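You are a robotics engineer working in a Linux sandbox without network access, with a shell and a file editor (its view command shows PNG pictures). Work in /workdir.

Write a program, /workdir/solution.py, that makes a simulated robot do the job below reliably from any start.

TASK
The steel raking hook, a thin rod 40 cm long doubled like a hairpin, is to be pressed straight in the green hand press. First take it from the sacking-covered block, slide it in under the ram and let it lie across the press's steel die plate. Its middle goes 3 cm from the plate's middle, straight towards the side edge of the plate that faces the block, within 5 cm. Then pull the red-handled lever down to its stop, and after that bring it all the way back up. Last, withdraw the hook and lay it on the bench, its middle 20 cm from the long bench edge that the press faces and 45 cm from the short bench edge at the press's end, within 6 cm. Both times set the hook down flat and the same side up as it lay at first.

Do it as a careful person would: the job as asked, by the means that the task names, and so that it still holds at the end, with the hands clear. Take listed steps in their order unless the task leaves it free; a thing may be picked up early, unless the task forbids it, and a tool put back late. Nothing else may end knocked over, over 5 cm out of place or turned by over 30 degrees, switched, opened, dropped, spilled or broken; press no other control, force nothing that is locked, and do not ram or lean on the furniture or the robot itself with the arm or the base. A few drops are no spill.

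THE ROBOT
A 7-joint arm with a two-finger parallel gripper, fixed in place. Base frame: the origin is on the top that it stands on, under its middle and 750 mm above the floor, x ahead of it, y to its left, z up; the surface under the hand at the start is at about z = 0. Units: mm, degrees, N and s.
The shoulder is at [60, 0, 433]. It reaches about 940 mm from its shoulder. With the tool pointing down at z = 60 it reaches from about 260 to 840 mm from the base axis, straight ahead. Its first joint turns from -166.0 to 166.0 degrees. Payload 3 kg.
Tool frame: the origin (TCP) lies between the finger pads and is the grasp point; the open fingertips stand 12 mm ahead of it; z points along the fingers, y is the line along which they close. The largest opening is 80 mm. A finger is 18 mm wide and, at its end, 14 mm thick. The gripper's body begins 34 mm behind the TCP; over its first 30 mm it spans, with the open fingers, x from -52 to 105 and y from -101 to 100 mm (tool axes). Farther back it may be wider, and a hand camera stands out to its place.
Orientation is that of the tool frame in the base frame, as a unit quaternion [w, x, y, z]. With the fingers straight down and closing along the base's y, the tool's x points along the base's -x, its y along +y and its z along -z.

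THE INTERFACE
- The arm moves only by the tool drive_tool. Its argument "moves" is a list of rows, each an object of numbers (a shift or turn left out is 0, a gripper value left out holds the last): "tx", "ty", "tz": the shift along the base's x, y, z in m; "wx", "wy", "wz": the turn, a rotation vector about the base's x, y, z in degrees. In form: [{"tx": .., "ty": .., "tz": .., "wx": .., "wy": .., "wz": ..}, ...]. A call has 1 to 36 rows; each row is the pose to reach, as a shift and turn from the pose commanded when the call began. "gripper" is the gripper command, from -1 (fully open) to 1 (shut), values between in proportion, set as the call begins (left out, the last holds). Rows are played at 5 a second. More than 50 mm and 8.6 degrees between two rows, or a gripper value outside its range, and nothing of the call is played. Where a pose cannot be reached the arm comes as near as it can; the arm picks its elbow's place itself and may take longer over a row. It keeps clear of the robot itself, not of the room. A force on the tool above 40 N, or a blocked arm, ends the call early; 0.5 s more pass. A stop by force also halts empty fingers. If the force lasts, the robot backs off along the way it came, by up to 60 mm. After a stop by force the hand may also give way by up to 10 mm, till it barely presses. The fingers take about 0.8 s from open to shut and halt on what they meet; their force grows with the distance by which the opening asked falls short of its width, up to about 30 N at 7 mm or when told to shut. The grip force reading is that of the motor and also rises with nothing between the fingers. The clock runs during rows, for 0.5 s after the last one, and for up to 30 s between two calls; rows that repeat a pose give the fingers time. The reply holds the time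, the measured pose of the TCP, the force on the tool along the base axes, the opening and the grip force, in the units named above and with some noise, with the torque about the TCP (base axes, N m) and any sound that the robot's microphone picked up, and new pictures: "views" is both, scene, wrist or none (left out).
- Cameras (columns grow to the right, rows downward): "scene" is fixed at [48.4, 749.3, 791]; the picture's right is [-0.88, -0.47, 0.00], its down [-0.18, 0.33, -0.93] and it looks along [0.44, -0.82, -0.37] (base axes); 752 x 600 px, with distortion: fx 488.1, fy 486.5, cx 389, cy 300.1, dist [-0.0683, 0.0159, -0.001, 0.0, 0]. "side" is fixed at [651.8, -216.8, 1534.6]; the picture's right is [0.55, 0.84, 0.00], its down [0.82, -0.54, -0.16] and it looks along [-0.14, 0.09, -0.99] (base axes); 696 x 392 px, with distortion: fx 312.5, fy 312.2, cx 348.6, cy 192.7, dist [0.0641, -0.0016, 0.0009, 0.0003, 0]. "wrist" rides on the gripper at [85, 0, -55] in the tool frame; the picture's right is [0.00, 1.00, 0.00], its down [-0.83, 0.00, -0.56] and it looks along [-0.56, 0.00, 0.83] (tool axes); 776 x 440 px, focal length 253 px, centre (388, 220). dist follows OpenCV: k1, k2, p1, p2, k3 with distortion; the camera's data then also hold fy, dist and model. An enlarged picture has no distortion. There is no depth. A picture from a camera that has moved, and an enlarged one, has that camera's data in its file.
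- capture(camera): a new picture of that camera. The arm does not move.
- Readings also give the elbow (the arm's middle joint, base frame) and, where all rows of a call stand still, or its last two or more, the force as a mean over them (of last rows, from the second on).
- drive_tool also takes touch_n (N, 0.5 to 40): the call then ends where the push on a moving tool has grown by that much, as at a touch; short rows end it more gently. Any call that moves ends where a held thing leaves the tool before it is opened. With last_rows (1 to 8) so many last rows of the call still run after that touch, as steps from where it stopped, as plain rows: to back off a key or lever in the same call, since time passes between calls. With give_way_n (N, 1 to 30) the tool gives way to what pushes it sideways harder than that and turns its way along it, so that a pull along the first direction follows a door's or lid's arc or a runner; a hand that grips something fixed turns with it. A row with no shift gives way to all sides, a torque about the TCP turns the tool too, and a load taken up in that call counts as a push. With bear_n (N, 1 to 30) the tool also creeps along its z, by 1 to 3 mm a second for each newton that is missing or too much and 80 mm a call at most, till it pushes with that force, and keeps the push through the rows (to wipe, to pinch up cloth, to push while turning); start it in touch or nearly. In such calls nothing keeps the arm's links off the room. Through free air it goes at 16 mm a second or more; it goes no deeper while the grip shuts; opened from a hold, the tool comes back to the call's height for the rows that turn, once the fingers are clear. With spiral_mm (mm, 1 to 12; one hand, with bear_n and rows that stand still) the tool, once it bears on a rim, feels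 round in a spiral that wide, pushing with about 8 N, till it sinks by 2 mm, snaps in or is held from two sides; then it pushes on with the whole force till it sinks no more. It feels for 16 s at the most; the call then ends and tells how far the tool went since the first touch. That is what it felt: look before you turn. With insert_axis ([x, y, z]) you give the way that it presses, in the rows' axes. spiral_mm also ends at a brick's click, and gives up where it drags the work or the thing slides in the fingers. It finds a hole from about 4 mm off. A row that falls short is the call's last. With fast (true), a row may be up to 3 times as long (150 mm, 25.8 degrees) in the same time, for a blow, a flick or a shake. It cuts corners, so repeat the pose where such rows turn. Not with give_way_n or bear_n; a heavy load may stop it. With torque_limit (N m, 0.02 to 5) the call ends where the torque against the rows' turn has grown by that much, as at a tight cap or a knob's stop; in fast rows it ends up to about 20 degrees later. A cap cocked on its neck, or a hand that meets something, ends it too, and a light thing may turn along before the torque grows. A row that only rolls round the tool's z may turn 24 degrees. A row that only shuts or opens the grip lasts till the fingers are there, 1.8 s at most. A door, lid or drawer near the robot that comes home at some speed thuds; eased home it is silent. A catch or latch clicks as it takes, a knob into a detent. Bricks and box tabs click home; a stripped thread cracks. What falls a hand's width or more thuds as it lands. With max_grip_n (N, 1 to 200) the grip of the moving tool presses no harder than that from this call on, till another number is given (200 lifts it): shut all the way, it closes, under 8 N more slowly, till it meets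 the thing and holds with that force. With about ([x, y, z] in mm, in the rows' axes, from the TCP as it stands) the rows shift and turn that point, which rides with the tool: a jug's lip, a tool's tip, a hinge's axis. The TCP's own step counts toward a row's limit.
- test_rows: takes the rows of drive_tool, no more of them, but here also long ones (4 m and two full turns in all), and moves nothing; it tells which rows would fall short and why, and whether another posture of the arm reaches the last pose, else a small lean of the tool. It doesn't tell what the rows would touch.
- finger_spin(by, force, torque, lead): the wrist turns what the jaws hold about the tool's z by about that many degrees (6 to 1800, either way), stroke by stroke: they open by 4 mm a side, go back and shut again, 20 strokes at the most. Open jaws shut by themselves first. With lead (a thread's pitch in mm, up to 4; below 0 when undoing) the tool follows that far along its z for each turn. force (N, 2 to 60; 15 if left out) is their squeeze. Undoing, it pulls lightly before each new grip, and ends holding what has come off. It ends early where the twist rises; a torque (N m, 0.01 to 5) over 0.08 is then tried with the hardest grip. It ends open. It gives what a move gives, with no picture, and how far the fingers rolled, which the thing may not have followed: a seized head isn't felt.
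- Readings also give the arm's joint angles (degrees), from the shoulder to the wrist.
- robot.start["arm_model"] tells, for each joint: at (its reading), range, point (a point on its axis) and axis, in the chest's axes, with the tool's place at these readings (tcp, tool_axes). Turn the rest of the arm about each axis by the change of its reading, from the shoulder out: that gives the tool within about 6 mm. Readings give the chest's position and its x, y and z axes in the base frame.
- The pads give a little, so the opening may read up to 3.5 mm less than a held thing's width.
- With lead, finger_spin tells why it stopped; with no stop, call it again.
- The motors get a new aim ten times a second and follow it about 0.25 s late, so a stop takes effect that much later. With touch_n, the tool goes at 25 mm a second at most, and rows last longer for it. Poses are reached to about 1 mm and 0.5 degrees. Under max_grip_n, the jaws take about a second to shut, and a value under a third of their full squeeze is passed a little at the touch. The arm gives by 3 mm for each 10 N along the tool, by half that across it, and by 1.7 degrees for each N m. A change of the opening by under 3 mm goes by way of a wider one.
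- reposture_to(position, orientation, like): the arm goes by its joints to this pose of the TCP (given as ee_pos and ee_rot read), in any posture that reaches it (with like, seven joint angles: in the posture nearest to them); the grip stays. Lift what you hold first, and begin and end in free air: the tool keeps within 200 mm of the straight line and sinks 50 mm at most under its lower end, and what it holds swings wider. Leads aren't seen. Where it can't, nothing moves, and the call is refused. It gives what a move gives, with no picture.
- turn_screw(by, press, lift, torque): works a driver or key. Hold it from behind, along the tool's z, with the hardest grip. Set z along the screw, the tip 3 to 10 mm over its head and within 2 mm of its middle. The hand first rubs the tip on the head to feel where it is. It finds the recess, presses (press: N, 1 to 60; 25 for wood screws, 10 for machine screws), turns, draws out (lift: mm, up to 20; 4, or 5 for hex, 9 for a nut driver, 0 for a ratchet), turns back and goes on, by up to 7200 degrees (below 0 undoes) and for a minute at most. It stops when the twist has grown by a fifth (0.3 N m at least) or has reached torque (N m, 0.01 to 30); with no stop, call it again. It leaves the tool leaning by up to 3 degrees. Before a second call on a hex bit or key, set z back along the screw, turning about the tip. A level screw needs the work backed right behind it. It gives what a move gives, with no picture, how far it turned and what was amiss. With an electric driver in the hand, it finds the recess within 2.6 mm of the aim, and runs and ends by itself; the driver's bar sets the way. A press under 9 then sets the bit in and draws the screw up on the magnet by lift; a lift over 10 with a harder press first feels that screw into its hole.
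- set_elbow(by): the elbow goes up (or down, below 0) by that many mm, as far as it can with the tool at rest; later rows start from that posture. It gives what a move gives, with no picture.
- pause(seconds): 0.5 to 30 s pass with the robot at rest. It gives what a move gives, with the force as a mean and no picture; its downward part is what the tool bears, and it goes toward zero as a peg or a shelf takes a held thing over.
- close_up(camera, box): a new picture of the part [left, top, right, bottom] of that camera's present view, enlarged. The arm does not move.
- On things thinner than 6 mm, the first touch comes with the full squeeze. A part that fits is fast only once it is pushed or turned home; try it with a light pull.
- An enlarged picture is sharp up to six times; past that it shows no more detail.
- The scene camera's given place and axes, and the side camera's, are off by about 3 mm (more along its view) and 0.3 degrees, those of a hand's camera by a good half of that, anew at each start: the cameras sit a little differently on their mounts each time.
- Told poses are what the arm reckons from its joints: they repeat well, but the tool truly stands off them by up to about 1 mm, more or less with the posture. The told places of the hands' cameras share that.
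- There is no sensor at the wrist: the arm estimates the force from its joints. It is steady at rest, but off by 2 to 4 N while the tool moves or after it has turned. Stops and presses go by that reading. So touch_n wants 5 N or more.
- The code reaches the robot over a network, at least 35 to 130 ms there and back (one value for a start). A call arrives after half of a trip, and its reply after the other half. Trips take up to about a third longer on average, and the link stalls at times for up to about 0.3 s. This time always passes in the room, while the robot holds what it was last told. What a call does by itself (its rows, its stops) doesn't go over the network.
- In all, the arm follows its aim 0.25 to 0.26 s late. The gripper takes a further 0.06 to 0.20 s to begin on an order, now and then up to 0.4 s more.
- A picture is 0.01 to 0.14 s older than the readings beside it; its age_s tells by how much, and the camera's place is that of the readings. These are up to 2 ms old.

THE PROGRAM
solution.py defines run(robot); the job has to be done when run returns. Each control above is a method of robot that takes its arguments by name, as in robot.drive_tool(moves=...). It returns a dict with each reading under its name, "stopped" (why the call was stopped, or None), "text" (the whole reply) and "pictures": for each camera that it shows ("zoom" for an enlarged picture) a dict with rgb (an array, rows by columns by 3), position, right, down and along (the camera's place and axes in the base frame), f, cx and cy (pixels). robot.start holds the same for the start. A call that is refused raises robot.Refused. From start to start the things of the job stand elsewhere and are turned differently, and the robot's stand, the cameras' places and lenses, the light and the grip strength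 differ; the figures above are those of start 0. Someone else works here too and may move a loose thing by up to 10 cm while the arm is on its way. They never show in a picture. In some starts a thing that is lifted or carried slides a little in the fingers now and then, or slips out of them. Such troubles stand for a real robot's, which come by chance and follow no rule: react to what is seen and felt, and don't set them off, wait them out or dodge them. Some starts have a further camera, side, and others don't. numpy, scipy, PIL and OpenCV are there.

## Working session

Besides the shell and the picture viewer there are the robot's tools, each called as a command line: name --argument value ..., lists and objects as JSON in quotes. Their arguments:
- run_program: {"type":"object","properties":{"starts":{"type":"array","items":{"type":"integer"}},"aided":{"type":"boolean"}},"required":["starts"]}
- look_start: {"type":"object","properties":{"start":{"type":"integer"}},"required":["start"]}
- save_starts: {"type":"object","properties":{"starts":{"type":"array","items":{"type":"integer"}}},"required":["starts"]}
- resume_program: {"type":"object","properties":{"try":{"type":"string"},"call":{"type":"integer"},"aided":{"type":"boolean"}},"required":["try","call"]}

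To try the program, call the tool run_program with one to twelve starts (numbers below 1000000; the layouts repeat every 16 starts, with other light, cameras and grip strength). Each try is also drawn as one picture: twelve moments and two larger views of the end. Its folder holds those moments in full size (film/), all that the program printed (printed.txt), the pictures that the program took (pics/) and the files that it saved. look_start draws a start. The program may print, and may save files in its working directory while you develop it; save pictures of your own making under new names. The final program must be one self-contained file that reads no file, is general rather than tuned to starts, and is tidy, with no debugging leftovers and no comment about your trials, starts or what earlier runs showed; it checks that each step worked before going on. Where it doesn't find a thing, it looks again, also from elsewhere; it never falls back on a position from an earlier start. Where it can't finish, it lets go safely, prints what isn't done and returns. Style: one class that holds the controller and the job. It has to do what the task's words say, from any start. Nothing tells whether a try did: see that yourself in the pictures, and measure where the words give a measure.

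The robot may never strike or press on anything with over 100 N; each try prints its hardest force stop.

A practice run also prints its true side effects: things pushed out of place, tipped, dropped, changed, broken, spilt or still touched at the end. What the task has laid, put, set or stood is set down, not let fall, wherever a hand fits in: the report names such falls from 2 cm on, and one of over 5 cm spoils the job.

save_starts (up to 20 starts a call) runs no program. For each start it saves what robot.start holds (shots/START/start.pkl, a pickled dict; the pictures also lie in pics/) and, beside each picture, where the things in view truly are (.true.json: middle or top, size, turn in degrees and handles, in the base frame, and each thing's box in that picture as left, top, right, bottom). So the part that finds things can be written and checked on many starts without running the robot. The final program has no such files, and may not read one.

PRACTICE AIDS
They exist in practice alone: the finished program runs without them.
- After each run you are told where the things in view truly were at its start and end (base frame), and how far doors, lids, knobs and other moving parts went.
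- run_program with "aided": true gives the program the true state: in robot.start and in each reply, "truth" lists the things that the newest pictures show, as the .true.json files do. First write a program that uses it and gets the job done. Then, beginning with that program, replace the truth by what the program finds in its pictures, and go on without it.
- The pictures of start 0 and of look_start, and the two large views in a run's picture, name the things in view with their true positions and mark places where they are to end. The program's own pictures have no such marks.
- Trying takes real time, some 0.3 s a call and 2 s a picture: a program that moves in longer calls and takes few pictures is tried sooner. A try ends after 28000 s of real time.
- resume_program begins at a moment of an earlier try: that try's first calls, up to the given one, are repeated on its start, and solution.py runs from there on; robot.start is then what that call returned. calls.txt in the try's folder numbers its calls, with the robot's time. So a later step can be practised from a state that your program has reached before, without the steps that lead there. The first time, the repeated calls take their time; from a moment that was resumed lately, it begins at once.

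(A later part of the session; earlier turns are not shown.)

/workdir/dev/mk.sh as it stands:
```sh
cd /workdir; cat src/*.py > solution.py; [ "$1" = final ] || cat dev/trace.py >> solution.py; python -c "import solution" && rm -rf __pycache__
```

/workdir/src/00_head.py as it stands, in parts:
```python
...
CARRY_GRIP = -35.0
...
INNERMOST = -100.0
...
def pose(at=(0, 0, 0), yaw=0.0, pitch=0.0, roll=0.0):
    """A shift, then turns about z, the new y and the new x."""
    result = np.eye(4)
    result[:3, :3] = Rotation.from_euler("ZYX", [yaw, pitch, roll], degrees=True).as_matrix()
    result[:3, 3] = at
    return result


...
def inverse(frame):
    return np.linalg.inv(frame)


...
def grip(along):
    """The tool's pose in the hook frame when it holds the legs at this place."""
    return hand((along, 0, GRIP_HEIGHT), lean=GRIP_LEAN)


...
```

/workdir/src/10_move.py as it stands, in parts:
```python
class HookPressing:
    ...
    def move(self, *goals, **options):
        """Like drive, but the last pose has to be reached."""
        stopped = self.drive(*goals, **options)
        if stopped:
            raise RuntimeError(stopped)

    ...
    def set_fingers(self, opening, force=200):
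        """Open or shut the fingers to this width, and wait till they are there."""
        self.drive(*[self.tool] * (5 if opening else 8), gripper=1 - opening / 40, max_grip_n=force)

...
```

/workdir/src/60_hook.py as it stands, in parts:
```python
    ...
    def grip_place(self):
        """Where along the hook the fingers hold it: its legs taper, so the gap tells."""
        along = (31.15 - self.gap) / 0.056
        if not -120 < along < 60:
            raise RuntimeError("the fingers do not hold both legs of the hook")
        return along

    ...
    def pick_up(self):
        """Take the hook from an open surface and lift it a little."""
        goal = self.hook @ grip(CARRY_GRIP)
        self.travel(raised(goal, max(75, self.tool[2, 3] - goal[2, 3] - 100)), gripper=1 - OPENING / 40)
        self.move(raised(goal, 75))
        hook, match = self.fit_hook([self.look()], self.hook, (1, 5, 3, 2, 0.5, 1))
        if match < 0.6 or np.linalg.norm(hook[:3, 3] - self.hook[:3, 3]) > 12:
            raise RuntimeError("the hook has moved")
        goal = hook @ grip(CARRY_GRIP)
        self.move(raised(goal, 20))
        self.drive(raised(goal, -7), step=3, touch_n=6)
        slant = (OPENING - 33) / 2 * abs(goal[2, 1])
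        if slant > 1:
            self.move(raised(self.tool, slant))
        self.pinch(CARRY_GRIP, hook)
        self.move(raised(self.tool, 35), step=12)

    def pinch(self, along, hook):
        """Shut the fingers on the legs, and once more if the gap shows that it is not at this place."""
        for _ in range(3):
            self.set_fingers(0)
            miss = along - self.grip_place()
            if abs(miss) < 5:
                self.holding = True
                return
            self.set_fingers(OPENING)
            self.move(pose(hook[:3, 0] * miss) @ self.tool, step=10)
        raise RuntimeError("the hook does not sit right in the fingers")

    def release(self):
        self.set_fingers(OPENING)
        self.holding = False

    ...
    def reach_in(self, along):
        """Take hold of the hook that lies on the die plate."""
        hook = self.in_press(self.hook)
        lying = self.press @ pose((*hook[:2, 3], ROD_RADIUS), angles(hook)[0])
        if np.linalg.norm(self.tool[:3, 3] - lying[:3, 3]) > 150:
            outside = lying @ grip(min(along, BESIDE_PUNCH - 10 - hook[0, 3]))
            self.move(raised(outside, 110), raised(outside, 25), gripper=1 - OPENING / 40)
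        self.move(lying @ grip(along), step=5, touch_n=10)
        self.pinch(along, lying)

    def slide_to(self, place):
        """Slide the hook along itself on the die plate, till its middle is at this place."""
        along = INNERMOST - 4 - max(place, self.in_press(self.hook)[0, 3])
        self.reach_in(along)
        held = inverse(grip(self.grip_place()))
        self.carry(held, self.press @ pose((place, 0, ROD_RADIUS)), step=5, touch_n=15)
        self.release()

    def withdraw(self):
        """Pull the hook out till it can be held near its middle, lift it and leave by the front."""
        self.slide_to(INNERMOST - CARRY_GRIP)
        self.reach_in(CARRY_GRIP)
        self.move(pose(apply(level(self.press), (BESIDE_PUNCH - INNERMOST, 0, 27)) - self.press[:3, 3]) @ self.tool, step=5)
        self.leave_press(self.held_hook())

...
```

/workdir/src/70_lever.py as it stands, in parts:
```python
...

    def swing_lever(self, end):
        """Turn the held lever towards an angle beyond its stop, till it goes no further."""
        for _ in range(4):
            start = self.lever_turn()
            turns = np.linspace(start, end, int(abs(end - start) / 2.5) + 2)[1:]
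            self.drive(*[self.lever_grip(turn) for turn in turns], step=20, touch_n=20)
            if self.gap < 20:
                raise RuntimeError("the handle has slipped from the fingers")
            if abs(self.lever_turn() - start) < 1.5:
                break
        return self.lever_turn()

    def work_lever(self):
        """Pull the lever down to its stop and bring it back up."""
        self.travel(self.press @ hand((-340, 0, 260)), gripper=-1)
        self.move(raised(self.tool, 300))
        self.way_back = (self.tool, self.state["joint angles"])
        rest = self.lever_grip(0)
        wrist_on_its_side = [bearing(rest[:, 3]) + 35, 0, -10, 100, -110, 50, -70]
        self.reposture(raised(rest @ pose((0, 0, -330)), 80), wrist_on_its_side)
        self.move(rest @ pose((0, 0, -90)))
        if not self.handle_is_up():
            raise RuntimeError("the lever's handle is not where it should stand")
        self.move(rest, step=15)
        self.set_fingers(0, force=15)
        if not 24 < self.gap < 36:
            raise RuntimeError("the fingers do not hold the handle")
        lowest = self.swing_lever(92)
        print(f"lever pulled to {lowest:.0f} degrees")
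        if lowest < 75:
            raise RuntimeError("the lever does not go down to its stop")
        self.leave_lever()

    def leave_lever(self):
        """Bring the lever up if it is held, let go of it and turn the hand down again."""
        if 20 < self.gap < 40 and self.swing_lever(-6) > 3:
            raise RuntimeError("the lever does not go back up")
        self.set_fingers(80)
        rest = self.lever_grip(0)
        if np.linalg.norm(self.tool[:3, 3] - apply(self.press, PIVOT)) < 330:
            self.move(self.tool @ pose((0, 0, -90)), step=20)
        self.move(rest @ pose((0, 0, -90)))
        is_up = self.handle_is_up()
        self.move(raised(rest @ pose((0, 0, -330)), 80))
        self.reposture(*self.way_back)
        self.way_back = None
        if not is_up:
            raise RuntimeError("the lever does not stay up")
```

```bash
cd /workdir; cut -c1-170 runs/010_start0/trace.txt | sed -n '48,200p'
```

```text
   #31 drive 47.4 [433.9, -122.6, 233.9] gap 33.2 29.8 F [2.1, 1.0, -1.8]  
   #32 drive 50.7 [599.4, -286.7, 103.4] gap 33.2 29.9 F [1.9, 1.1, -1.8]  
held_hook
   v14 look
   held [36.6  0.9 -0.   0.7  0.   0.1] at [ 625.8 -312.    92.   -44.4    0.2    0.1] ([629.0, -309.0, 91.0], -43.0, 1)
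   #34 drive 53.8 [718.4, -166.8, 103.5] gap 33.2 29.8 F [1.5, 0.6, -0.8]  
held_hook
   v15 look
   held [36.6  1.  -0.1  0.7  0.2  0.1] at [ 744.6 -192.3   91.9  -45.     0.4   -0.1] ([748.0, -189.0, 91.0], -43.0, 1)
   #36 drive 56.2 [727.6, -175.8, 76.8] gap 33.2 30.2 F [0.6, 0.3, -0.8]  
   #37 drive 58.2 [727.4, -175.5, 76.6] gap 54.2 0.1 F [0.0, 0.7, 0.0]  
slide_to
   #38 drive 60.3 [701.6, -149.1, 76.4] gap 54.2 0.2 F [0.4, -1.4, 0.3]  
   #39 drive 62.7 [701.6, -149.2, 76.4] gap 35.2 30.2 F [0.5, -1.2, 0.6]  
   #40 drive 64.7 [725.5, -174.0, 76.6] gap 35.2 30.2 F [-0.8, 1.4, -2.0]  
   #41 drive 66.6 [726.2, -173.4, 76.3] gap 54.2 0.0 F [-0.6, 1.1, -2.3]  
   #42 drive 67.9 [711.9, -159.4, 81.3] gap 54.2 0.1 F [0.0, -0.1, -0.9]  
   #43 drive 69.5 [711.8, -159.4, 264.6] gap 54.2 0.1 F [-0.1, 0.8, -1.9]  
find_hook
   #44 drive 70.8 [747.5, -90.3, 385.1] gap 54.2 0.0 F [-0.9, 0.0, -0.8]  
   v16 look
   spot_hook [ 776.1 -225.4   48.6  -45.2    1.4   -1. ] 0.86 ([782.0, -222.0, 65.0], -44.0, 0)
   #46 drive 72.9 [642.1, -196.5, 387.9] gap 54.2 0.0 F [-0.7, 1.0, -1.6]  
   v17 look
   spot_hook [ 777.1 -223.7   59.6  -45.3    0.8    0.8] 0.83 ([782.0, -222.0, 65.0], -44.0, 0)
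   merge_hook [ 777.5 -223.6   57.8  -45.1    1.6    1.7] 0.77 ([782.0, -222.0, 65.0], -44.0, 0)
work_lever
   #48 drive 75.5 [557.6, -6.7, 322.6] gap 80.0 0.0 F [0.1, 0.0, 0.9]  
   #49 drive 77.6 [558.0, -7.0, 622.2] gap 80.0 0.1 F [0.4, 2.1, -0.8]  
   #50 repos 81.2 [715.6, 36.8, 627.5] gap 80.0 0.0 F [-0.4, 2.3, -0.6]  
   #51 drive 83.2 [889.9, -124.2, 579.6] gap 80.0 0.0 F [-1.0, 2.5, -1.8]  
   v18 look
   handle_is_up True
   #53 drive 85.3 [955.2, -185.5, 592.4] gap 80.0 0.0 F [-0.5, 2.0, -1.2]  
   #54 drive 89.8 [955.1, -185.6, 592.4] gap 29.8 14.7 F [-5.9, 1.6, -1.4]  
swing_lever
   #55 drive 108.0 [712.3, -428.4, 426.0] gap 30.6 16.9 F [1.2, 2.7, 4.5] stopped in row 35: the force on the tool changed by as much as was asked; the commanded pose now
   #56 drive 109.5 [712.6, -428.5, 425.5] gap 30.8 15.3 F [1.4, 2.4, 5.4] stopped in row 3: the force on the tool changed by as much as was asked; the commanded pose now 
   swing_lever 81.73008377062709
swing_lever
   #57 drive 127.8 [955.1, -186.7, 589.3] gap 30.0 15.1 F [3.2, -0.9, 3.3] stopped in row 35: the force on the tool changed by as much as was asked; the commanded pose no
   #58 drive 130.7 [954.8, -186.4, 590.0] gap 29.8 15.4 F [5.0, -1.7, 2.2] stopped in row 1: the force on the tool changed by as much as was asked; the commanded pose now
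   swing_lever 0.2202921099622266
   #59 drive 133.3 [954.8, -186.4, 589.7] gap 79.6 0.1 F [0.5, 0.2, -1.0]  
   #60 drive 135.0 [889.2, -124.6, 575.7] gap 79.6 0.1 F [1.6, 1.6, -0.5]  
   #61 drive 135.7 [889.9, -124.1, 579.8] gap 79.6 0.1 F [1.5, 1.7, -0.6]  
   v19 look
   handle_is_up True
   #63 drive 137.9 [715.4, 36.1, 627.4] gap 79.6 0.2 F [0.4, 0.1, 0.0]  
   #64 repos 142.7 [557.8, -7.1, 622.4] gap 79.6 0.0 F [1.5, -1.0, -0.1]  
find_hook
   #65 drive 145.6 [749.6, -89.1, 398.1] gap 79.6 0.1 F [2.9, -0.1, 2.1]  
   v20 look
   spot_hook [ 775.8 -225.8   45.7  -45.     1.3   -1. ] 0.83 ([782.0, -222.0, 65.0], -44.0, 0)
   #67 drive 148.2 [641.4, -197.2, 386.0] gap 79.6 0.0 F [0.8, -0.9, 1.2]  
   v21 look
   spot_hook [ 777.4 -223.3   59.   -45.2    0.7    0.9] 0.83 ([782.0, -222.0, 65.0], -44.0, 0)
   merge_hook [ 777.6 -223.5   59.1  -45.1    1.3    1.6] 0.77 ([782.0, -222.0, 65.0], -44.0, 0)
withdraw
slide_to
   #69 drive 151.4 [712.7, -159.0, 101.5] gap 53.6 0.0 F [-0.1, -1.0, 0.6]  
   #70 drive 153.4 [725.6, -171.7, 75.9] gap 53.6 0.0 F [2.0, -0.7, 0.2]  
   #71 drive 155.8 [726.3, -171.5, 76.2] gap 35.2 29.8 F [1.7, -0.3, -0.5]  
   #72 drive 158.5 [701.5, -148.4, 75.4] gap 35.2 29.7 F [0.1, 0.4, 2.8]  
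   #73 drive 160.4 [701.5, -148.5, 75.4] gap 54.2 0.0 F [0.8, 0.4, 1.5]  
   #74 drive 162.6 [727.5, -175.4, 75.9] gap 54.2 0.1 F [-0.8, 0.6, -1.5]  
   #75 drive 165.1 [727.4, -175.2, 75.9] gap 33.4 30.3 F [-1.4, 0.6, -0.8]  
   #76 drive 166.9 [727.5, -175.2, 75.9] gap 54.4 0.0 F [-1.3, 0.4, -0.9]  
   #77 drive 167.6 [730.8, -178.5, 76.0] gap 54.4 0.0 F [-5.9, 2.8, -0.7]  
   #78 drive 170.0 [730.8, -178.5, 75.9] gap 33.2 29.8 F [-4.5, 1.8, -1.0]  
   #79 drive 171.7 [722.7, -169.8, 103.6] gap 33.2 29.9 F [-1.3, -1.3, -1.9]  
held_hook
   v22 look
   held [36.6 -0.4  0.2 -0.9 -0.3 -0. ] at [ 748.2 -195.9   92.3  -45.9    0.    -0. ] ([749.0, -190.0, 92.0], -44.0, 0)
   #81 drive 175.0 [598.7, -286.4, 103.3] gap 33.2 30.2 F [-0.2, -0.2, -2.8]  
lay_on_bench
held_hook
   v23 look
   held [36.6 -0.2  0.2 -0.9 -0.2  0. ] at [ 624.8 -311.9   91.9  -44.8    0.1    0. ] ([625.0, -306.0, 92.0], -43.0, 0)
   #83 drive 177.9 [517.0, -411.8, 49.3] gap 33.2 29.7 F [-1.8, -0.4, -1.1]  
held_hook
   v24 look
   held [36.6 -0.5 -0.  -0.8  0.1 -0. ] at [ 543.  -437.6   38.1  -44.7   -0.1   -0.1] ([544.0, -432.0, 38.0], -43.0, 0)
   #85 drive 179.1 [516.4, -410.4, 27.7] gap 33.2 29.9 F [-1.9, -0.8, -1.9]  
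   #86 drive 181.3 [517.2, -411.3, 14.1] gap 33.2 29.8 F [-0.3, 1.0, 0.3] stopped in row 6: the force on the tool changed by as much as was asked; the commanded pose now 
   #87 drive 183.1 [516.7, -410.5, 14.1] gap 54.0 0.0 F [0.7, 0.9, 0.1]  
   #88 drive 185.0 [515.9, -410.4, 263.4] gap 54.0 0.0 F [0.7, 0.2, -2.3]  
find_hook
   #89 drive 186.4 [514.3, -303.1, 245.6] gap 54.0 0.1 F [1.3, 0.6, -0.1]  
   v25 look
   spot_hook [ 540.7 -432.2    0.9  -44.8    0.3   -0.2] 1.0 ([544.0, -431.0, 3.0], -43.0, 0)
   #91 drive 189.5 [406.4, -404.8, 243.9] gap 54.0 0.1 F [-0.1, 0.3, 0.7]  
   v26 look
   spot_hook [ 539.6 -432.1    1.1  -44.6    0.3    0.4] 1.0 ([544.0, -431.0, 3.0], -43.0, 0)
   merge_hook [ 540.2 -432.2    0.   -44.7    0.1    0.2] 1.0 ([544.0, -431.0, 3.0], -43.0, 0)
```

View /workdir/runs/010_start0/film.png

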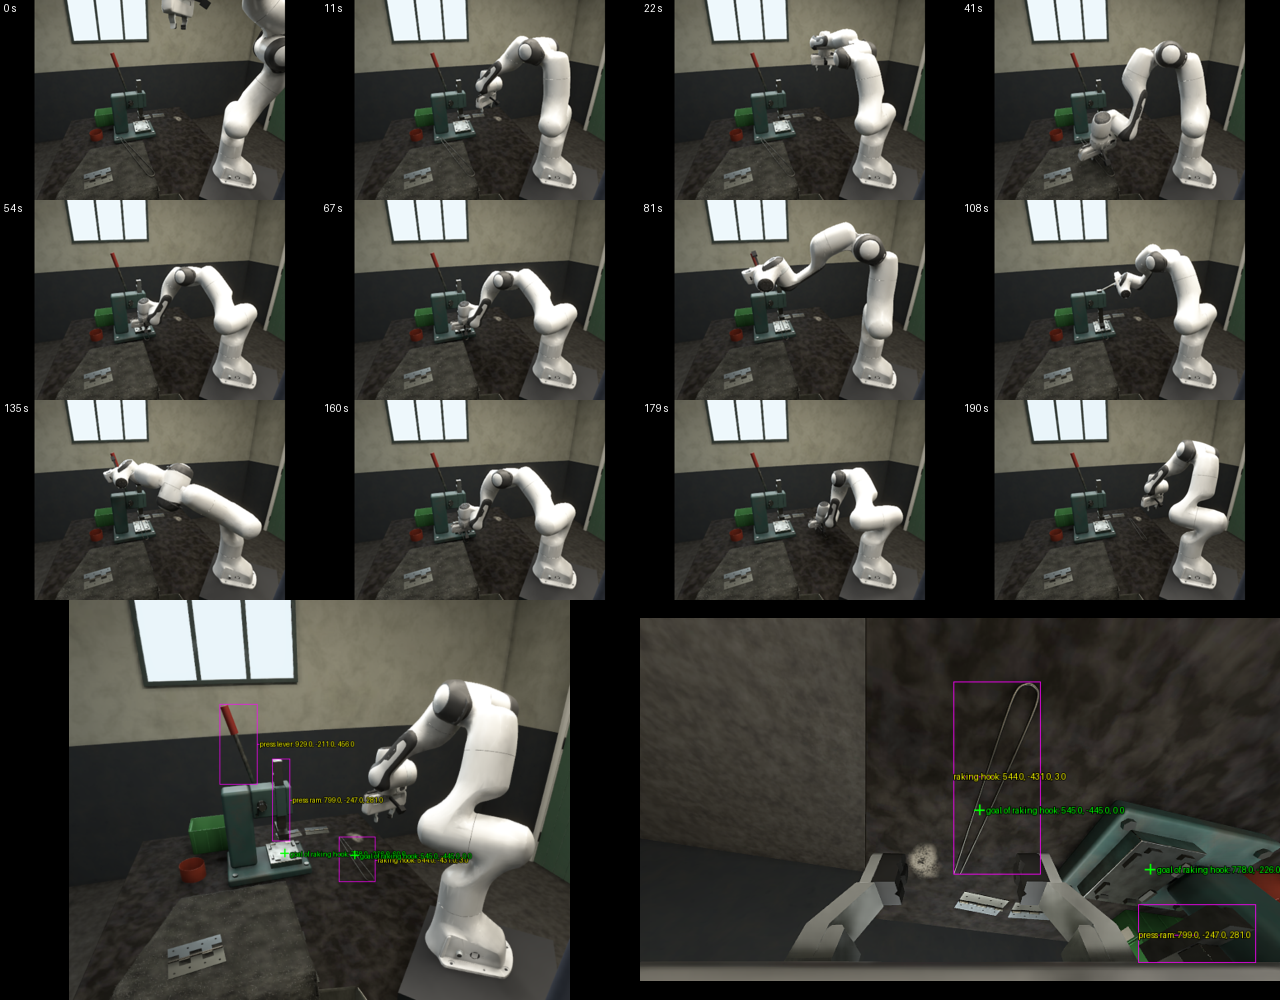

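```bash
cd /workdir; python - <<'E'
s=open('src/60_hook.py').read()
a=s.index('    def pinch('); b=s.index('    def release(')
s=s[:a]+'''    def pinch(self):
        """Shut the fingers on both legs; tells where along the hook."""
        self.set_fingers(0)
        along = self.grip_place()
        self.holding = True
        return along

'''+s[b:]
s=s.replace('''        self.pinch(CARRY_GRIP, hook)
''','''        miss = CARRY_GRIP - self.pinch()
        if abs(miss) > 5:
            self.release()
            self.move(pose(hook[:3, 0] * miss) @ self.tool, step=10)
            self.pinch()
''')
s=s.replace("        self.pinch(along, lying)\n","        return self.pinch()\n")
s=s.replace('''        self.reach_in(along)
        held = inverse(grip(self.grip_place()))
''','''        held = inverse(grip(self.reach_in(along)))
''')
s=s.replace("self.slide_to(INNERMOST - CARRY_GRIP)","self.slide_to(INNERMOST - CARRY_GRIP - 2)").replace("self.reach_in(CARRY_GRIP)","self.reach_in(CARRY_GRIP + 2)")
open('src/60_hook.py','w').write(s)
s=open('src/70_lever.py').read()
s=s.replace("def swing_lever(self, end):","def swing_lever(self, end, force):").replace("touch_n=20","touch_n=force").replace("swing_lever(92)","swing_lever(92, 26)").replace("swing_lever(-6)","swing_lever(-6, 18)")
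open('src/70_lever.py','w').write(s)
E
sh dev/mk.sh
```

```text
(no output)
```

run_program --starts '[17,18,19,20,21,22,23,24]' --aided true

```text
start 17: the program ran to its end; ended at 77 s after 45 calls; force stops 0; side effects: rake was dropped, not set down; rake doesn't lie flat; picture: runs/011_start17/film.png
truly, at the start (base frame, mm): raking hook middle [585.0, 250.0, 188.0], turned -43.0 degrees; press die top [799.0, -247.0, 62.0], turned -45.0 degrees; press lever middle [929.0, -211.0, 456.0], turned to -0.0 degrees (shut 0.0, open 85.0); bench's press end top [516.0, -474.0, 0.0], turned -45.0 degrees
truly, at the end (base frame, mm): raking hook middle [473.0, 75.0, 4.0], turned -55.0 degrees; press die top [799.0, -247.0, 62.0], turned -45.0 degrees; press lever middle [929.0, -211.0, 456.0], turned to -0.0 degrees (shut 0.0, open 85.0); bench's press end top [516.0, -474.0, 0.0], turned -45.0 degrees; laid set's three-tab leaf middle [560.0, 419.0, 188.0], turned -127.0 degrees; laid set's pin middle [575.0, 407.0, 189.0], turned 53.0 degrees; laid set's two-tab leaf middle [591.0, 395.0, 188.0], turned 53.0 degrees; hinge pin middle [359.0, 481.0, 38.0], turned -133.0 degrees; hinge pin middle [387.0, 533.0, 38.0], turned -129.0 degrees; hinge pin middle [319.0, 426.0, 38.0], turned -130.0 degrees; hinge pin middle [314.0, 441.0, 38.0], turned -133.0 degrees; two-tab hinge leaf middle [336.0, 520.0, 38.0], turned -122.0 degrees; hinge pin middle [290.0, 517.0, 45.0], turned 20.0 degrees; hinge pin middle [294.0, 433.0, 38.0], turned -137.0 degrees; hinge pin middle [324.0, 565.0, 42.0], turned -53.0 degrees; hinge pin middle [304.0, 572.0, 50.0], turned 20.0 degrees
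truly, parts that move: press lever turns from 0 (shut) to 85 (open) degrees: -0 at the start, -0 to -0 on the way, -0 at the end; press ram slides from 0 (shut) to 86 (open) mm: -0 at the start, -0 to -0 on the way, -0 at the end
load_press: stopped in row 17: the held thing left the tool; the commanded pose is now the measured one
load_press: the arm does not reach its goal
load_press: the arm does not reach its goal
load_press: the arm does not reach its goal
load_press: the arm does not reach its goal
load_press: the arm does not reach its goal
not done: lay the hook across the die plate; pull the lever down and bring it back up; lay the hook on the bench

start 18: the program ran to its end; ended at 184 s after 91 calls; force stops 0; side effects: none; picture: runs/011_start18/film.png
truly, at the start (base frame, mm): raking hook middle [498.0, 234.0, 188.0], turned -57.0 degrees; press die top [799.0, -247.0, 62.0], turned -45.0 degrees; press lever middle [929.0, -211.0, 456.0], turned to -0.0 degrees (shut 0.0, open 85.0); bench's press end top [516.0, -474.0, 0.0], turned -45.0 degrees
truly, at the end (base frame, mm): raking hook middle [555.0, -431.0, 3.0], turned -43.0 degrees; press die top [799.0, -247.0, 62.0], turned -45.0 degrees; press lever middle [929.0, -211.0, 456.0], turned to -0.0 degrees (shut 0.0, open 85.0); bench's press end top [516.0, -474.0, 0.0], turned -45.0 degrees; press ram middle [799.0, -247.0, 281.0], slid to 0.0 (shut 0.0, open 86.0)
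truly, parts that move: press lever turns from 0 (shut) to 85 (open) degrees: -0 at the start, -0 to 81.8 on the way, -0 at the end; press ram slides from 0 (shut) to 86 (open) mm: -0 at the start, -0 to 82.7 on the way, 0 at the end; hinge's free leaf turns from 178 (shut) to 0 (open) degrees: -0 at the start, -0 to -0 on the way, -0 at the end; hinge's free leaf turns from 178 (shut) to 0 (open) degrees: -0 at the start, -0 to -0 on the way, -0 at the end; hinge's free leaf turns from 178 (shut) to 0 (open) degrees: -0 at the start, -0 to -0 on the way, -0 at the end
hook lies across the die plate, 0 mm from its place
lever pulled to 82 degrees
hook lies on the bench, 5 mm from its place
done

start 19: the program ran to its end; ended at 179 s after 89 calls; force stops 0; side effects: none; picture: runs/011_start19/film.png
truly, at the start (base frame, mm): raking hook middle [523.0, 199.0, 188.0], turned -40.0 degrees; press die top [799.0, -247.0, 62.0], turned -45.0 degrees; press lever middle [929.0, -211.0, 456.0], turned to -0.0 degrees (shut 0.0, open 85.0); bench's press end top [516.0, -474.0, 0.0], turned -45.0 degrees
truly, at the end (base frame, mm): raking hook middle [547.0, -439.0, 3.0], turned -44.0 degrees; press die top [799.0, -247.0, 62.0], turned -45.0 degrees; press lever middle [929.0, -211.0, 456.0], turned to -0.0 degrees (shut 0.0, open 85.0); bench's press end top [516.0, -474.0, 0.0], turned -45.0 degrees; press ram middle [799.0, -247.0, 281.0], slid to 0.0 (shut 0.0, open 86.0)
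truly, parts that move: press lever turns from 0 (shut) to 85 (open) degrees: -0 at the start, -0 to 82 on the way, -0 at the end; press ram slides from 0 (shut) to 86 (open) mm: -0 at the start, -0 to 83 on the way, 0 at the end; hinge's free leaf turns from 178 (shut) to 0 (open) degrees: -0 at the start, -0 to -0 on the way, -0 at the end; hinge's free leaf turns from 178 (shut) to 0 (open) degrees: -0 at the start, -0 to -0 on the way, -0 at the end; hinge's free leaf turns from 178 (shut) to 0 (open) degrees: -0 at the start, -0 to -0 on the way, -0 at the end
hook lies across the die plate, 0 mm from its place
lever pulled to 82 degrees
hook lies on the bench, 4 mm from its place
done

start 20: the program ran to its end; ended at 124 s after 90 calls; force stops 4, the hardest at 40 N; side effects: press ram is still touched; rake doesn't lie flat; picture: runs/011_start20/film.png
truly, at the start (base frame, mm): raking hook middle [457.0, 208.0, 188.0], turned -51.0 degrees; press die top [799.0, -247.0, 62.0], turned -45.0 degrees; press lever middle [929.0, -211.0, 456.0], turned to -0.0 degrees (shut 0.0, open 85.0); bench's press end top [516.0, -474.0, 0.0], turned -45.0 degrees
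truly, at the end (base frame, mm): raking hook middle [672.0, -251.0, 43.0], turned -87.0 degrees; press die top [799.0, -247.0, 62.0], turned -45.0 degrees; press lever middle [929.0, -211.0, 456.0], turned to -0.0 degrees (shut 0.0, open 85.0); bench's press end top [516.0, -474.0, 0.0], turned -45.0 degrees; press ram middle [799.0, -247.0, 281.0], slid to 0.0 (shut 0.0, open 86.0); finished hinge middle [857.0, -533.0, 4.0], turned 52.0 degrees; hinge's free leaf middle [883.0, -553.0, 2.0], turned to -0.0 degrees (shut 178.0, open 0.0); finished hinge middle [754.0, -636.0, 4.0], turned 39.0 degrees
truly, parts that move: press lever turns from 0 (shut) to 85 (open) degrees: -0 at the start, -0 to 27.9 on the way, -0 at the end; press ram slides from 0 (shut) to 86 (open) mm: -0 at the start, -0 to 28.2 on the way, 0 at the end; hinge's free leaf turns from 178 (shut) to 0 (open) degrees: -0 at the start, -0 to -0 on the way, -0 at the end; hinge's free leaf turns from 178 (shut) to 0 (open) degrees: -0 at the start, -0 to -0 on the way, -0 at the end; hinge's free leaf turns from 178 (shut) to 0 (open) degrees: -0 at the start, -0 to -0 on the way, -0 at the end
load_press: stopped in row 12: the held thing left the tool; the commanded pose is now the measured one
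load_press: the arm does not reach its goal
load_press: stopped in row 2: the force on the tool passed its limit at 40 N (the readings are from after the stop); the commanded pose is now the measured one
load_press: stopped in row 2: the force on the tool passed its limit at 40 N (the readings are from after the stop); the commanded pose is now the measured one
load_press: stopped in row 2: the force on the tool passed its limit at 40 N (the readings are from after the stop); the commanded pose is now the measured one
load_press: stopped in row 2: the force on the tool passed its limit at 40 N (the readings are from after the stop); the commanded pose is now the measured one
not done: lay the hook across the die plate; pull the lever down and bring it back up; lay the hook on the bench

start 21: the program ran to its end; ended at 191 s after 89 calls; force stops 0; side effects: none; picture: runs/011_start21/film.png
truly, at the start (base frame, mm): raking hook middle [440.0, 235.0, 188.0], turned -49.0 degrees; press die top [799.0, -247.0, 62.0], turned -45.0 degrees; press lever middle [929.0, -211.0, 456.0], turned to -0.0 degrees (shut 0.0, open 85.0); bench's press end top [516.0, -474.0, 0.0], turned -45.0 degrees
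truly, at the end (base frame, mm): raking hook middle [557.0, -433.0, 3.0], turned -43.0 degrees; press die top [799.0, -247.0, 62.0], turned -45.0 degrees; press lever middle [929.0, -211.0, 456.0], turned to -0.0 degrees (shut 0.0, open 85.0); bench's press end top [516.0, -474.0, 0.0], turned -45.0 degrees; press ram middle [799.0, -247.0, 281.0], slid to 0.0 (shut 0.0, open 86.0)
truly, parts that move: press lever turns from 0 (shut) to 85 (open) degrees: -0 at the start, -0 to 81.8 on the way, -0 at the end; press ram slides from 0 (shut) to 86 (open) mm: -0 at the start, -0 to 82.8 on the way, 0 at the end; hinge's free leaf turns from 178 (shut) to 0 (open) degrees: -0 at the start, -0 to -0 on the way, -0 at the end; hinge's free leaf turns from 178 (shut) to 0 (open) degrees: -0 at the start, -0 to -0 on the way, -0 at the end; hinge's free leaf turns from 178 (shut) to 0 (open) degrees: -0 at the start, -0 to -0 on the way, -0 at the end
hook lies across the die plate, 2 mm from its place
lever pulled to 82 degrees
hook lies on the bench, 4 mm from its place
done

start 22: the program ran to its end; ended at 185 s after 91 calls; force stops 0; side effects: none; picture: runs/011_start22/film.png
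truly, at the start (base frame, mm): raking hook middle [503.0, 190.0, 188.0], turned -42.0 degrees; press die top [799.0, -247.0, 62.0], turned -45.0 degrees; press lever middle [929.0, -211.0, 456.0], turned to -0.0 degrees (shut 0.0, open 85.0); bench's press end top [516.0, -474.0, 0.0], turned -45.0 degrees
truly, at the end (base frame, mm): raking hook middle [545.0, -437.0, 3.0], turned -44.0 degrees; press die top [799.0, -247.0, 62.0], turned -45.0 degrees; press lever middle [929.0, -211.0, 456.0], turned to -0.0 degrees (shut 0.0, open 85.0); bench's press end top [516.0, -474.0, 0.0], turned -45.0 degrees; press ram middle [799.0, -247.0, 281.0], slid to 0.0 (shut 0.0, open 86.0)
truly, parts that move: press lever turns from 0 (shut) to 85 (open) degrees: -0 at the start, -0 to 81.9 on the way, -0 at the end; press ram slides from 0 (shut) to 86 (open) mm: -0 at the start, -0 to 82.9 on the way, 0 at the end; hinge's free leaf turns from 178 (shut) to 0 (open) degrees: -0 at the start, -0 to -0 on the way, -0 at the end; hinge's free leaf turns from 178 (shut) to 0 (open) degrees: -0 at the start, -0 to -0 on the way, -0 at the end; hinge's free leaf turns from 178 (shut) to 0 (open) degrees: -0 at the start, -0 to -0 on the way, -0 at the end
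hook lies across the die plate, 1 mm from its place
lever pulled to 82 degrees
hook lies on the bench, 4 mm from its place
done

start 23: the program ran to its end; ended at 193 s after 91 calls; force stops 0; side effects: none; picture: runs/011_start23/film.png
truly, at the start (base frame, mm): raking hook middle [503.0, 190.0, 188.0], turned -42.0 degrees; press die top [799.0, -247.0, 62.0], turned -45.0 degrees; press lever middle [929.0, -211.0, 456.0], turned to -0.0 degrees (shut 0.0, open 85.0); bench's press end top [516.0, -474.0, 0.0], turned -45.0 degrees
truly, at the end (base frame, mm): raking hook middle [555.0, -429.0, 3.0], turned -43.0 degrees; press die top [799.0, -247.0, 62.0], turned -45.0 degrees; press lever middle [929.0, -211.0, 456.0], turned to -0.0 degrees (shut 0.0, open 85.0); bench's press end top [516.0, -474.0, 0.0], turned -45.0 degrees; press ram middle [799.0, -247.0, 281.0], slid to 0.0 (shut 0.0, open 86.0)
truly, parts that move: press lever turns from 0 (shut) to 85 (open) degrees: -0 at the start, -0 to 82 on the way, -0 at the end; press ram slides from 0 (shut) to 86 (open) mm: -0 at the start, -0 to 82.9 on the way, 0 at the end; hinge's free leaf turns from 178 (shut) to 0 (open) degrees: -0 at the start, -0 to -0 on the way, -0 at the end; hinge's free leaf turns from 178 (shut) to 0 (open) degrees: -0 at the start, -0 to -0 on the way, -0 at the end; hinge's free leaf turns from 178 (shut) to 0 (open) degrees: -0 at the start, -0 to -0 on the way, -0 at the end
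hook lies across the die plate, 4 mm from its place
lever pulled to 82 degrees
hook lies on the bench, 3 mm from its place
done

start 24: the program ran to its end; ended at 199 s after 94 calls; force stops 0; side effects: none; picture: runs/011_start24/film.png
truly, at the start (base frame, mm): raking hook middle [479.0, 167.0, 188.0], turned -44.0 degrees; press die top [799.0, -247.0, 62.0], turned -45.0 degrees; press lever middle [929.0, -211.0, 456.0], turned to -0.0 degrees (shut 0.0, open 85.0); bench's press end top [516.0, -474.0, 0.0], turned -45.0 degrees
truly, at the end (base frame, mm): raking hook middle [550.0, -446.0, 3.0], turned -43.0 degrees; press die top [799.0, -247.0, 62.0], turned -45.0 degrees; press lever middle [929.0, -211.0, 456.0], turned to -0.0 degrees (shut 0.0, open 85.0); bench's press end top [516.0, -474.0, 0.0], turned -45.0 degrees; press ram middle [799.0, -247.0, 281.0], slid to 0.0 (shut 0.0, open 86.0)
truly, parts that move: press lever turns from 0 (shut) to 85 (open) degrees: -0 at the start, -0 to 82 on the way, -0 at the end; press ram slides from 0 (shut) to 86 (open) mm: -0 at the start, -0 to 83 on the way, 0 at the end; hinge's free leaf turns from 178 (shut) to 0 (open) degrees: -0 at the start, -0 to -0 on the way, -0 at the end; hinge's free leaf turns from 178 (shut) to 0 (open) degrees: -0 at the start, -0 to -0 on the way, -0 at the end; hinge's free leaf turns from 178 (shut) to 0 (open) degrees: -0 at the start, -0 to -0 on the way, -0 at the end
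load_press: stopped in row 9: the force on the tool changed by as much as was asked; the commanded pose now lies on the row's line, as far along as the tool got
hook lies across the die plate, 5 mm from its place
lever pulled to 82 degrees
hook lies on the bench, 4 mm from its place
done
```

```bash
cd /workdir; for s in 17 20; do echo == $s; cut -c1-200 runs/011_start$s/trace.txt | sed -n '/^pick_up/,$p' | head -75; done
```

```text
== 17
pick_up
   #22 drive 33.8 [556.6, 270.2, 287.6] gap 54.0 0.0 F [1.1, -0.1, 2.9]  
   #23 drive 34.6 [555.1, 271.0, 274.6] gap 54.0 0.1 F [2.6, 0.3, 3.2]  
   v12 look
   #25 drive 35.7 [557.2, 270.6, 219.6] gap 54.0 0.0 F [1.5, 1.5, 2.5]  
   #26 drive 38.1 [556.1, 270.9, 199.5] gap 54.0 0.3 F [0.7, -1.6, 0.5] stopped in row 9: the force on the tool changed by as much as was asked; the commanded pose now lies on the row's line, as far a
   #27 drive 40.6 [556.1, 271.0, 199.5] gap 33.3 21.2 F [0.6, -0.8, 0.6]  
   #28 drive 41.8 [555.2, 270.8, 234.6] gap 33.3 21.5 F [0.7, -1.3, 0.2]  
lay_on_die
held_hook
   v13 look
   held [37.6 -0.2 -8.4 -0.4 12.6 -0.1] at [582.  244.3 215.1 -45.   12.3   0.5] ([583.0, 250.0, 214.0], -43.0, 13)
   #30 drive 43.4 [553.6, 272.8, 229.3] gap 33.6 20.9 F [1.2, -2.4, -0.4]  
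   #31 drive 49.8 [467.3, -0.8, 230.1] gap 0.0 16.4 F [-1.5, -1.1, -0.3] stopped in row 17: the held thing left the tool; the commanded pose is now the measured one ['heard: thud']
let_go
   #32 drive 51.8 [467.3, -0.4, 230.1] gap 54.3 0.1 F [-1.7, -1.0, -0.9]  
   #33 drive 52.8 [467.2, -0.2, 268.6] gap 54.3 0.0 F [0.6, -2.6, 0.4]  
find_hook
   #34 drive 55.7 [554.9, 378.4, 418.8] gap 54.3 0.0 F [0.4, -3.5, -0.2]  
   v14 look
   spot_hook [784.4 143.5 238.4 129.5  -0.1   0.3] 0.51 ([473.0, 75.0, 4.0], -55.0, 171)
   #36 drive 62.7 [813.7, 179.2, 431.7] gap 54.3 0.0 F [-2.0, -1.2, -1.1]  
let_go
   #37 drive 65.9 [711.9, 256.3, 425.4] gap 54.3 0.0 F [-1.1, -2.8, -2.3]  
find_hook
   #38 drive 71.7 [460.5, 449.0, 411.8] gap 54.3 0.1 F [-0.3, -0.5, 1.3]  
let_go
   #39 drive 72.5 [459.2, 450.0, 411.4] gap 54.3 0.1 F [-0.3, -0.4, 2.4]  
find_hook
   #40 drive 73.3 [459.3, 450.1, 411.8] gap 54.3 0.0 F [-1.2, 0.8, 1.9]  
let_go
   #41 drive 74.0 [459.2, 450.0, 411.6] gap 54.3 0.0 F [-1.0, 0.3, 1.9]  
find_hook
   #42 drive 74.8 [459.2, 450.0, 411.5] gap 54.3 0.2 F [-1.0, 0.1, 1.8]  
let_go
   #43 drive 75.5 [459.2, 450.0, 411.5] gap 54.3 0.1 F [-1.3, 0.1, 1.6]  
find_hook
   #44 drive 76.3 [459.2, 450.0, 411.5] gap 54.3 0.2 F [-1.6, 0.5, 2.0]  
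let_go
   #45 drive 77.1 [459.2, 450.0, 411.5] gap 54.3 0.0 F [-1.3, 0.0, 1.8]  
== 20
pick_up
   #22 drive 32.8 [430.0, 233.8, 288.4] gap 54.1 0.1 F [-0.8, -1.0, 1.2]  
   #23 drive 33.7 [430.9, 232.9, 274.9] gap 54.1 0.1 F [-0.3, -0.8, -0.5]  
   v12 look
   #25 drive 35.3 [430.9, 232.9, 217.6] gap 54.1 0.1 F [0.2, -0.2, 0.0]  
   #26 drive 37.5 [431.2, 233.0, 200.3] gap 54.1 0.1 F [-1.2, 0.1, 1.1] stopped in row 8: the force on the tool changed by as much as was asked; the commanded pose now lies on the row's line, as far a
   #27 drive 40.0 [430.4, 233.5, 200.4] gap 33.3 24.9 F [0.2, -1.6, 0.7]  
   #28 drive 41.2 [430.3, 232.9, 235.3] gap 33.3 25.2 F [-0.1, 0.6, -3.4]  
lay_on_die
held_hook
   v13 look
   held [38.2 -0.9 -6.   0.   8.9  0. ] at [452.8 201.9 218.3 -52.5   8.5  -0.8] ([456.0, 207.0, 216.0], -51.0, 9)
   #30 drive 42.6 [429.3, 235.2, 229.3] gap 33.3 24.1 F [0.2, -1.1, -3.0]  
   #31 drive 48.5 [431.3, -121.4, 229.8] gap 33.7 24.9 F [0.9, 2.6, -0.9]  
   #32 drive 51.9 [603.0, -292.0, 101.7] gap 33.3 25.2 F [-0.4, 0.8, -0.9]  
held_hook
   v14 look
   held [ 35.8   0.  -14.1  -0.8  21.3   0. ] at [ 630.9 -319.7   82.2  -45.5   12.4    0.1] ([630.0, -313.0, 73.0], -43.0, 21)
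   #34 drive 55.0 [701.2, -182.1, 104.6] gap 0.0 19.7 F [1.9, 0.9, -1.4] stopped in row 12: the held thing left the tool; the commanded pose is now the measured one 
let_go
   #35 drive 57.0 [701.5, -183.2, 104.4] gap 53.8 0.0 F [0.0, -0.4, -1.2]  
   #36 drive 57.7 [695.6, -177.6, 109.8] gap 53.8 0.0 F [0.6, -2.2, -1.7]  
   #37 drive 59.3 [694.8, -177.4, 267.9] gap 53.8 0.0 F [1.2, -0.1, -1.2]  
find_hook
   #38 drive 61.1 [704.4, -76.5, 293.1] gap 53.8 0.1 F [-1.4, -1.6, -1.3]  
   v15 look
   spot_hook [ 667.1 -253.6   33.1  -88.2   -0.1    0.4] 0.97 ([672.0, -251.0, 43.0], -87.0, 17)
   #40 drive 63.8 [588.1, -142.2, 248.1] gap 53.8 0.1 F [-1.0, 0.0, -1.7]  
   v16 look
   spot_hook [ 663.4 -250.    51.6  -88.4    1.     0.9] 0.97 ([672.0, -251.0, 43.0], -87.0, 17)
   merge_hook [ 666.8 -250.2   41.9  -88.2    1.5   16.2] 1.0 ([672.0, -251.0, 43.0], -87.0, 17)
pick_up
   #42 drive 66.8 [663.2, -215.9, 148.8] gap 53.8 0.0 F [-0.4, -1.2, -0.2]  
   #43 drive 67.6 [662.3, -215.3, 128.1] gap 53.8 0.0 F [-1.9, -1.0, 1.3]  
   v17 look
   #45 drive 68.7 [664.3, -214.6, 83.3] gap 53.8 0.0 F [-4.9, 2.9, 20.1]  
let_go
   #46 drive 70.2 [663.6, -214.6, 84.1] gap 53.8 0.1 F [-6.8, 2.2, 2.0]  
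   #47 drive 71.0 [662.3, -212.6, 88.3] gap 53.8 0.1 F [0.2, -1.3, -1.1]  
   #48 drive 72.6 [661.2, -211.6, 268.8] gap 53.8 0.1 F [-1.4, -0.9, -0.5]  
find_hook
   #49 drive 74.7 [738.3, -133.6, 488.4] gap 53.8 0.1 F [-1.8, -0.5, -0.3]  
   v18 look
   spot_hook [ 659.7 -250.7    8.4  -87.9   -0.4    0.7] 1.0 ([672.0, -251.0, 43.0], -87.0, 17)
   #51 drive 77.4 [581.1, -137.8, 248.6] gap 53.8 0.1 F [-1.1, -2.3, 1.3]  
   v19 look
   spot_hook [ 662.9 -250.3   52.3  -88.4    1.     1. ] 0.97 ([672.0, -251.0, 43.0], -87.0, 17)
   merge_hook [ 666.3 -250.    43.3  -88.2    1.3   16.3] 1.0 ([672.0, -251.0, 43.0], -87.0, 17)
pick_up
   #53 drive 80.0 [661.7, -216.2, 148.0] gap 53.8 0.2 F [-2.2, 0.3, 0.3]  
   #54 drive 80.8 [662.7, -214.7, 129.9] gap 53.8 0.2 F [-0.3, -0.6, -0.1]  
   v20 look
   #56 drive 81.8 [664.5, -212.9, 112.4] gap 53.8 0.0 F [-1.0, -1.5, 0.7] stopped in row 2: the force on the tool passed its limit at 40 N (the readings are from after the stop); the commanded pose is
let_go
   #57 drive 83.4 [663.7, -214.1, 112.9] gap 53.8 0.2 F [-4.0, 1.5, 1.6]  
   #58 drive 84.1 [661.9, -212.6, 116.8] gap 53.8 0.2 F [-2.9, -0.6, -0.1]  
   #59 drive 85.7 [661.6, -212.3, 268.7] gap 53.8 0.1 F [-0.1, -0.8, -1.0]  
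find_hook
   #60 drive 87.8 [737.1, -132.8, 488.4] gap 53.8 0.1 F [-2.2, 0.0, -0.1]  
   v21 look
   spot_hook [ 659.7 -250.3    7.9  -87.9   -0.4    0.5] 1.0 ([672.0, -251.0, 43.0], -87.0, 17)
   #62 drive 90.8 [581.2, -138.1, 248.0] gap 53.8 0.1 F [-0.7, 0.1, -0.1]  
   v22 look
   spot_hook [ 662.6 -250.3   52.8  -88.5    0.9    1. ] 0.94 ([672.0, -251.0, 43.0], -87.0, 17)
   merge_hook [ 666.3 -249.8   43.2  -88.3    1.4   16.4] 1.0 ([672.0, -251.0, 43.0], -87.0, 17)
pick_up
   #64 drive 93.8 [661.4, -215.3, 147.7] gap 53.8 0.0 F [-3.1, -0.1, 0.7]  
   #65 drive 94.6 [662.5, -215.0, 130.3] gap 53.8 0.0 F [-1.6, -0.8, 1.5]  
   v23 look
   #67 drive 95.7 [663.1, -215.1, 116.8] gap 53.8 0.1 F [-1.5, -0.3, -0.5] stopped in row 2: the force on the tool passed its limit at 40 N (the readings are from after the stop); the commanded pose i
let_go
   #68 drive 97.2 [663.0, -214.9, 116.9] gap 53.8 0.1 F [-1.4, -0.7, 0.1]  
   #69 drive 98.0 [660.5, -213.1, 122.0] gap 53.8 0.1 F [-1.4, -1.4, -0.4]  
   #70 drive 99.3 [660.8, -212.6, 268.7] gap 53.8 0.0 F [-2.6, -0.2, -0.6]  
find_hook
```

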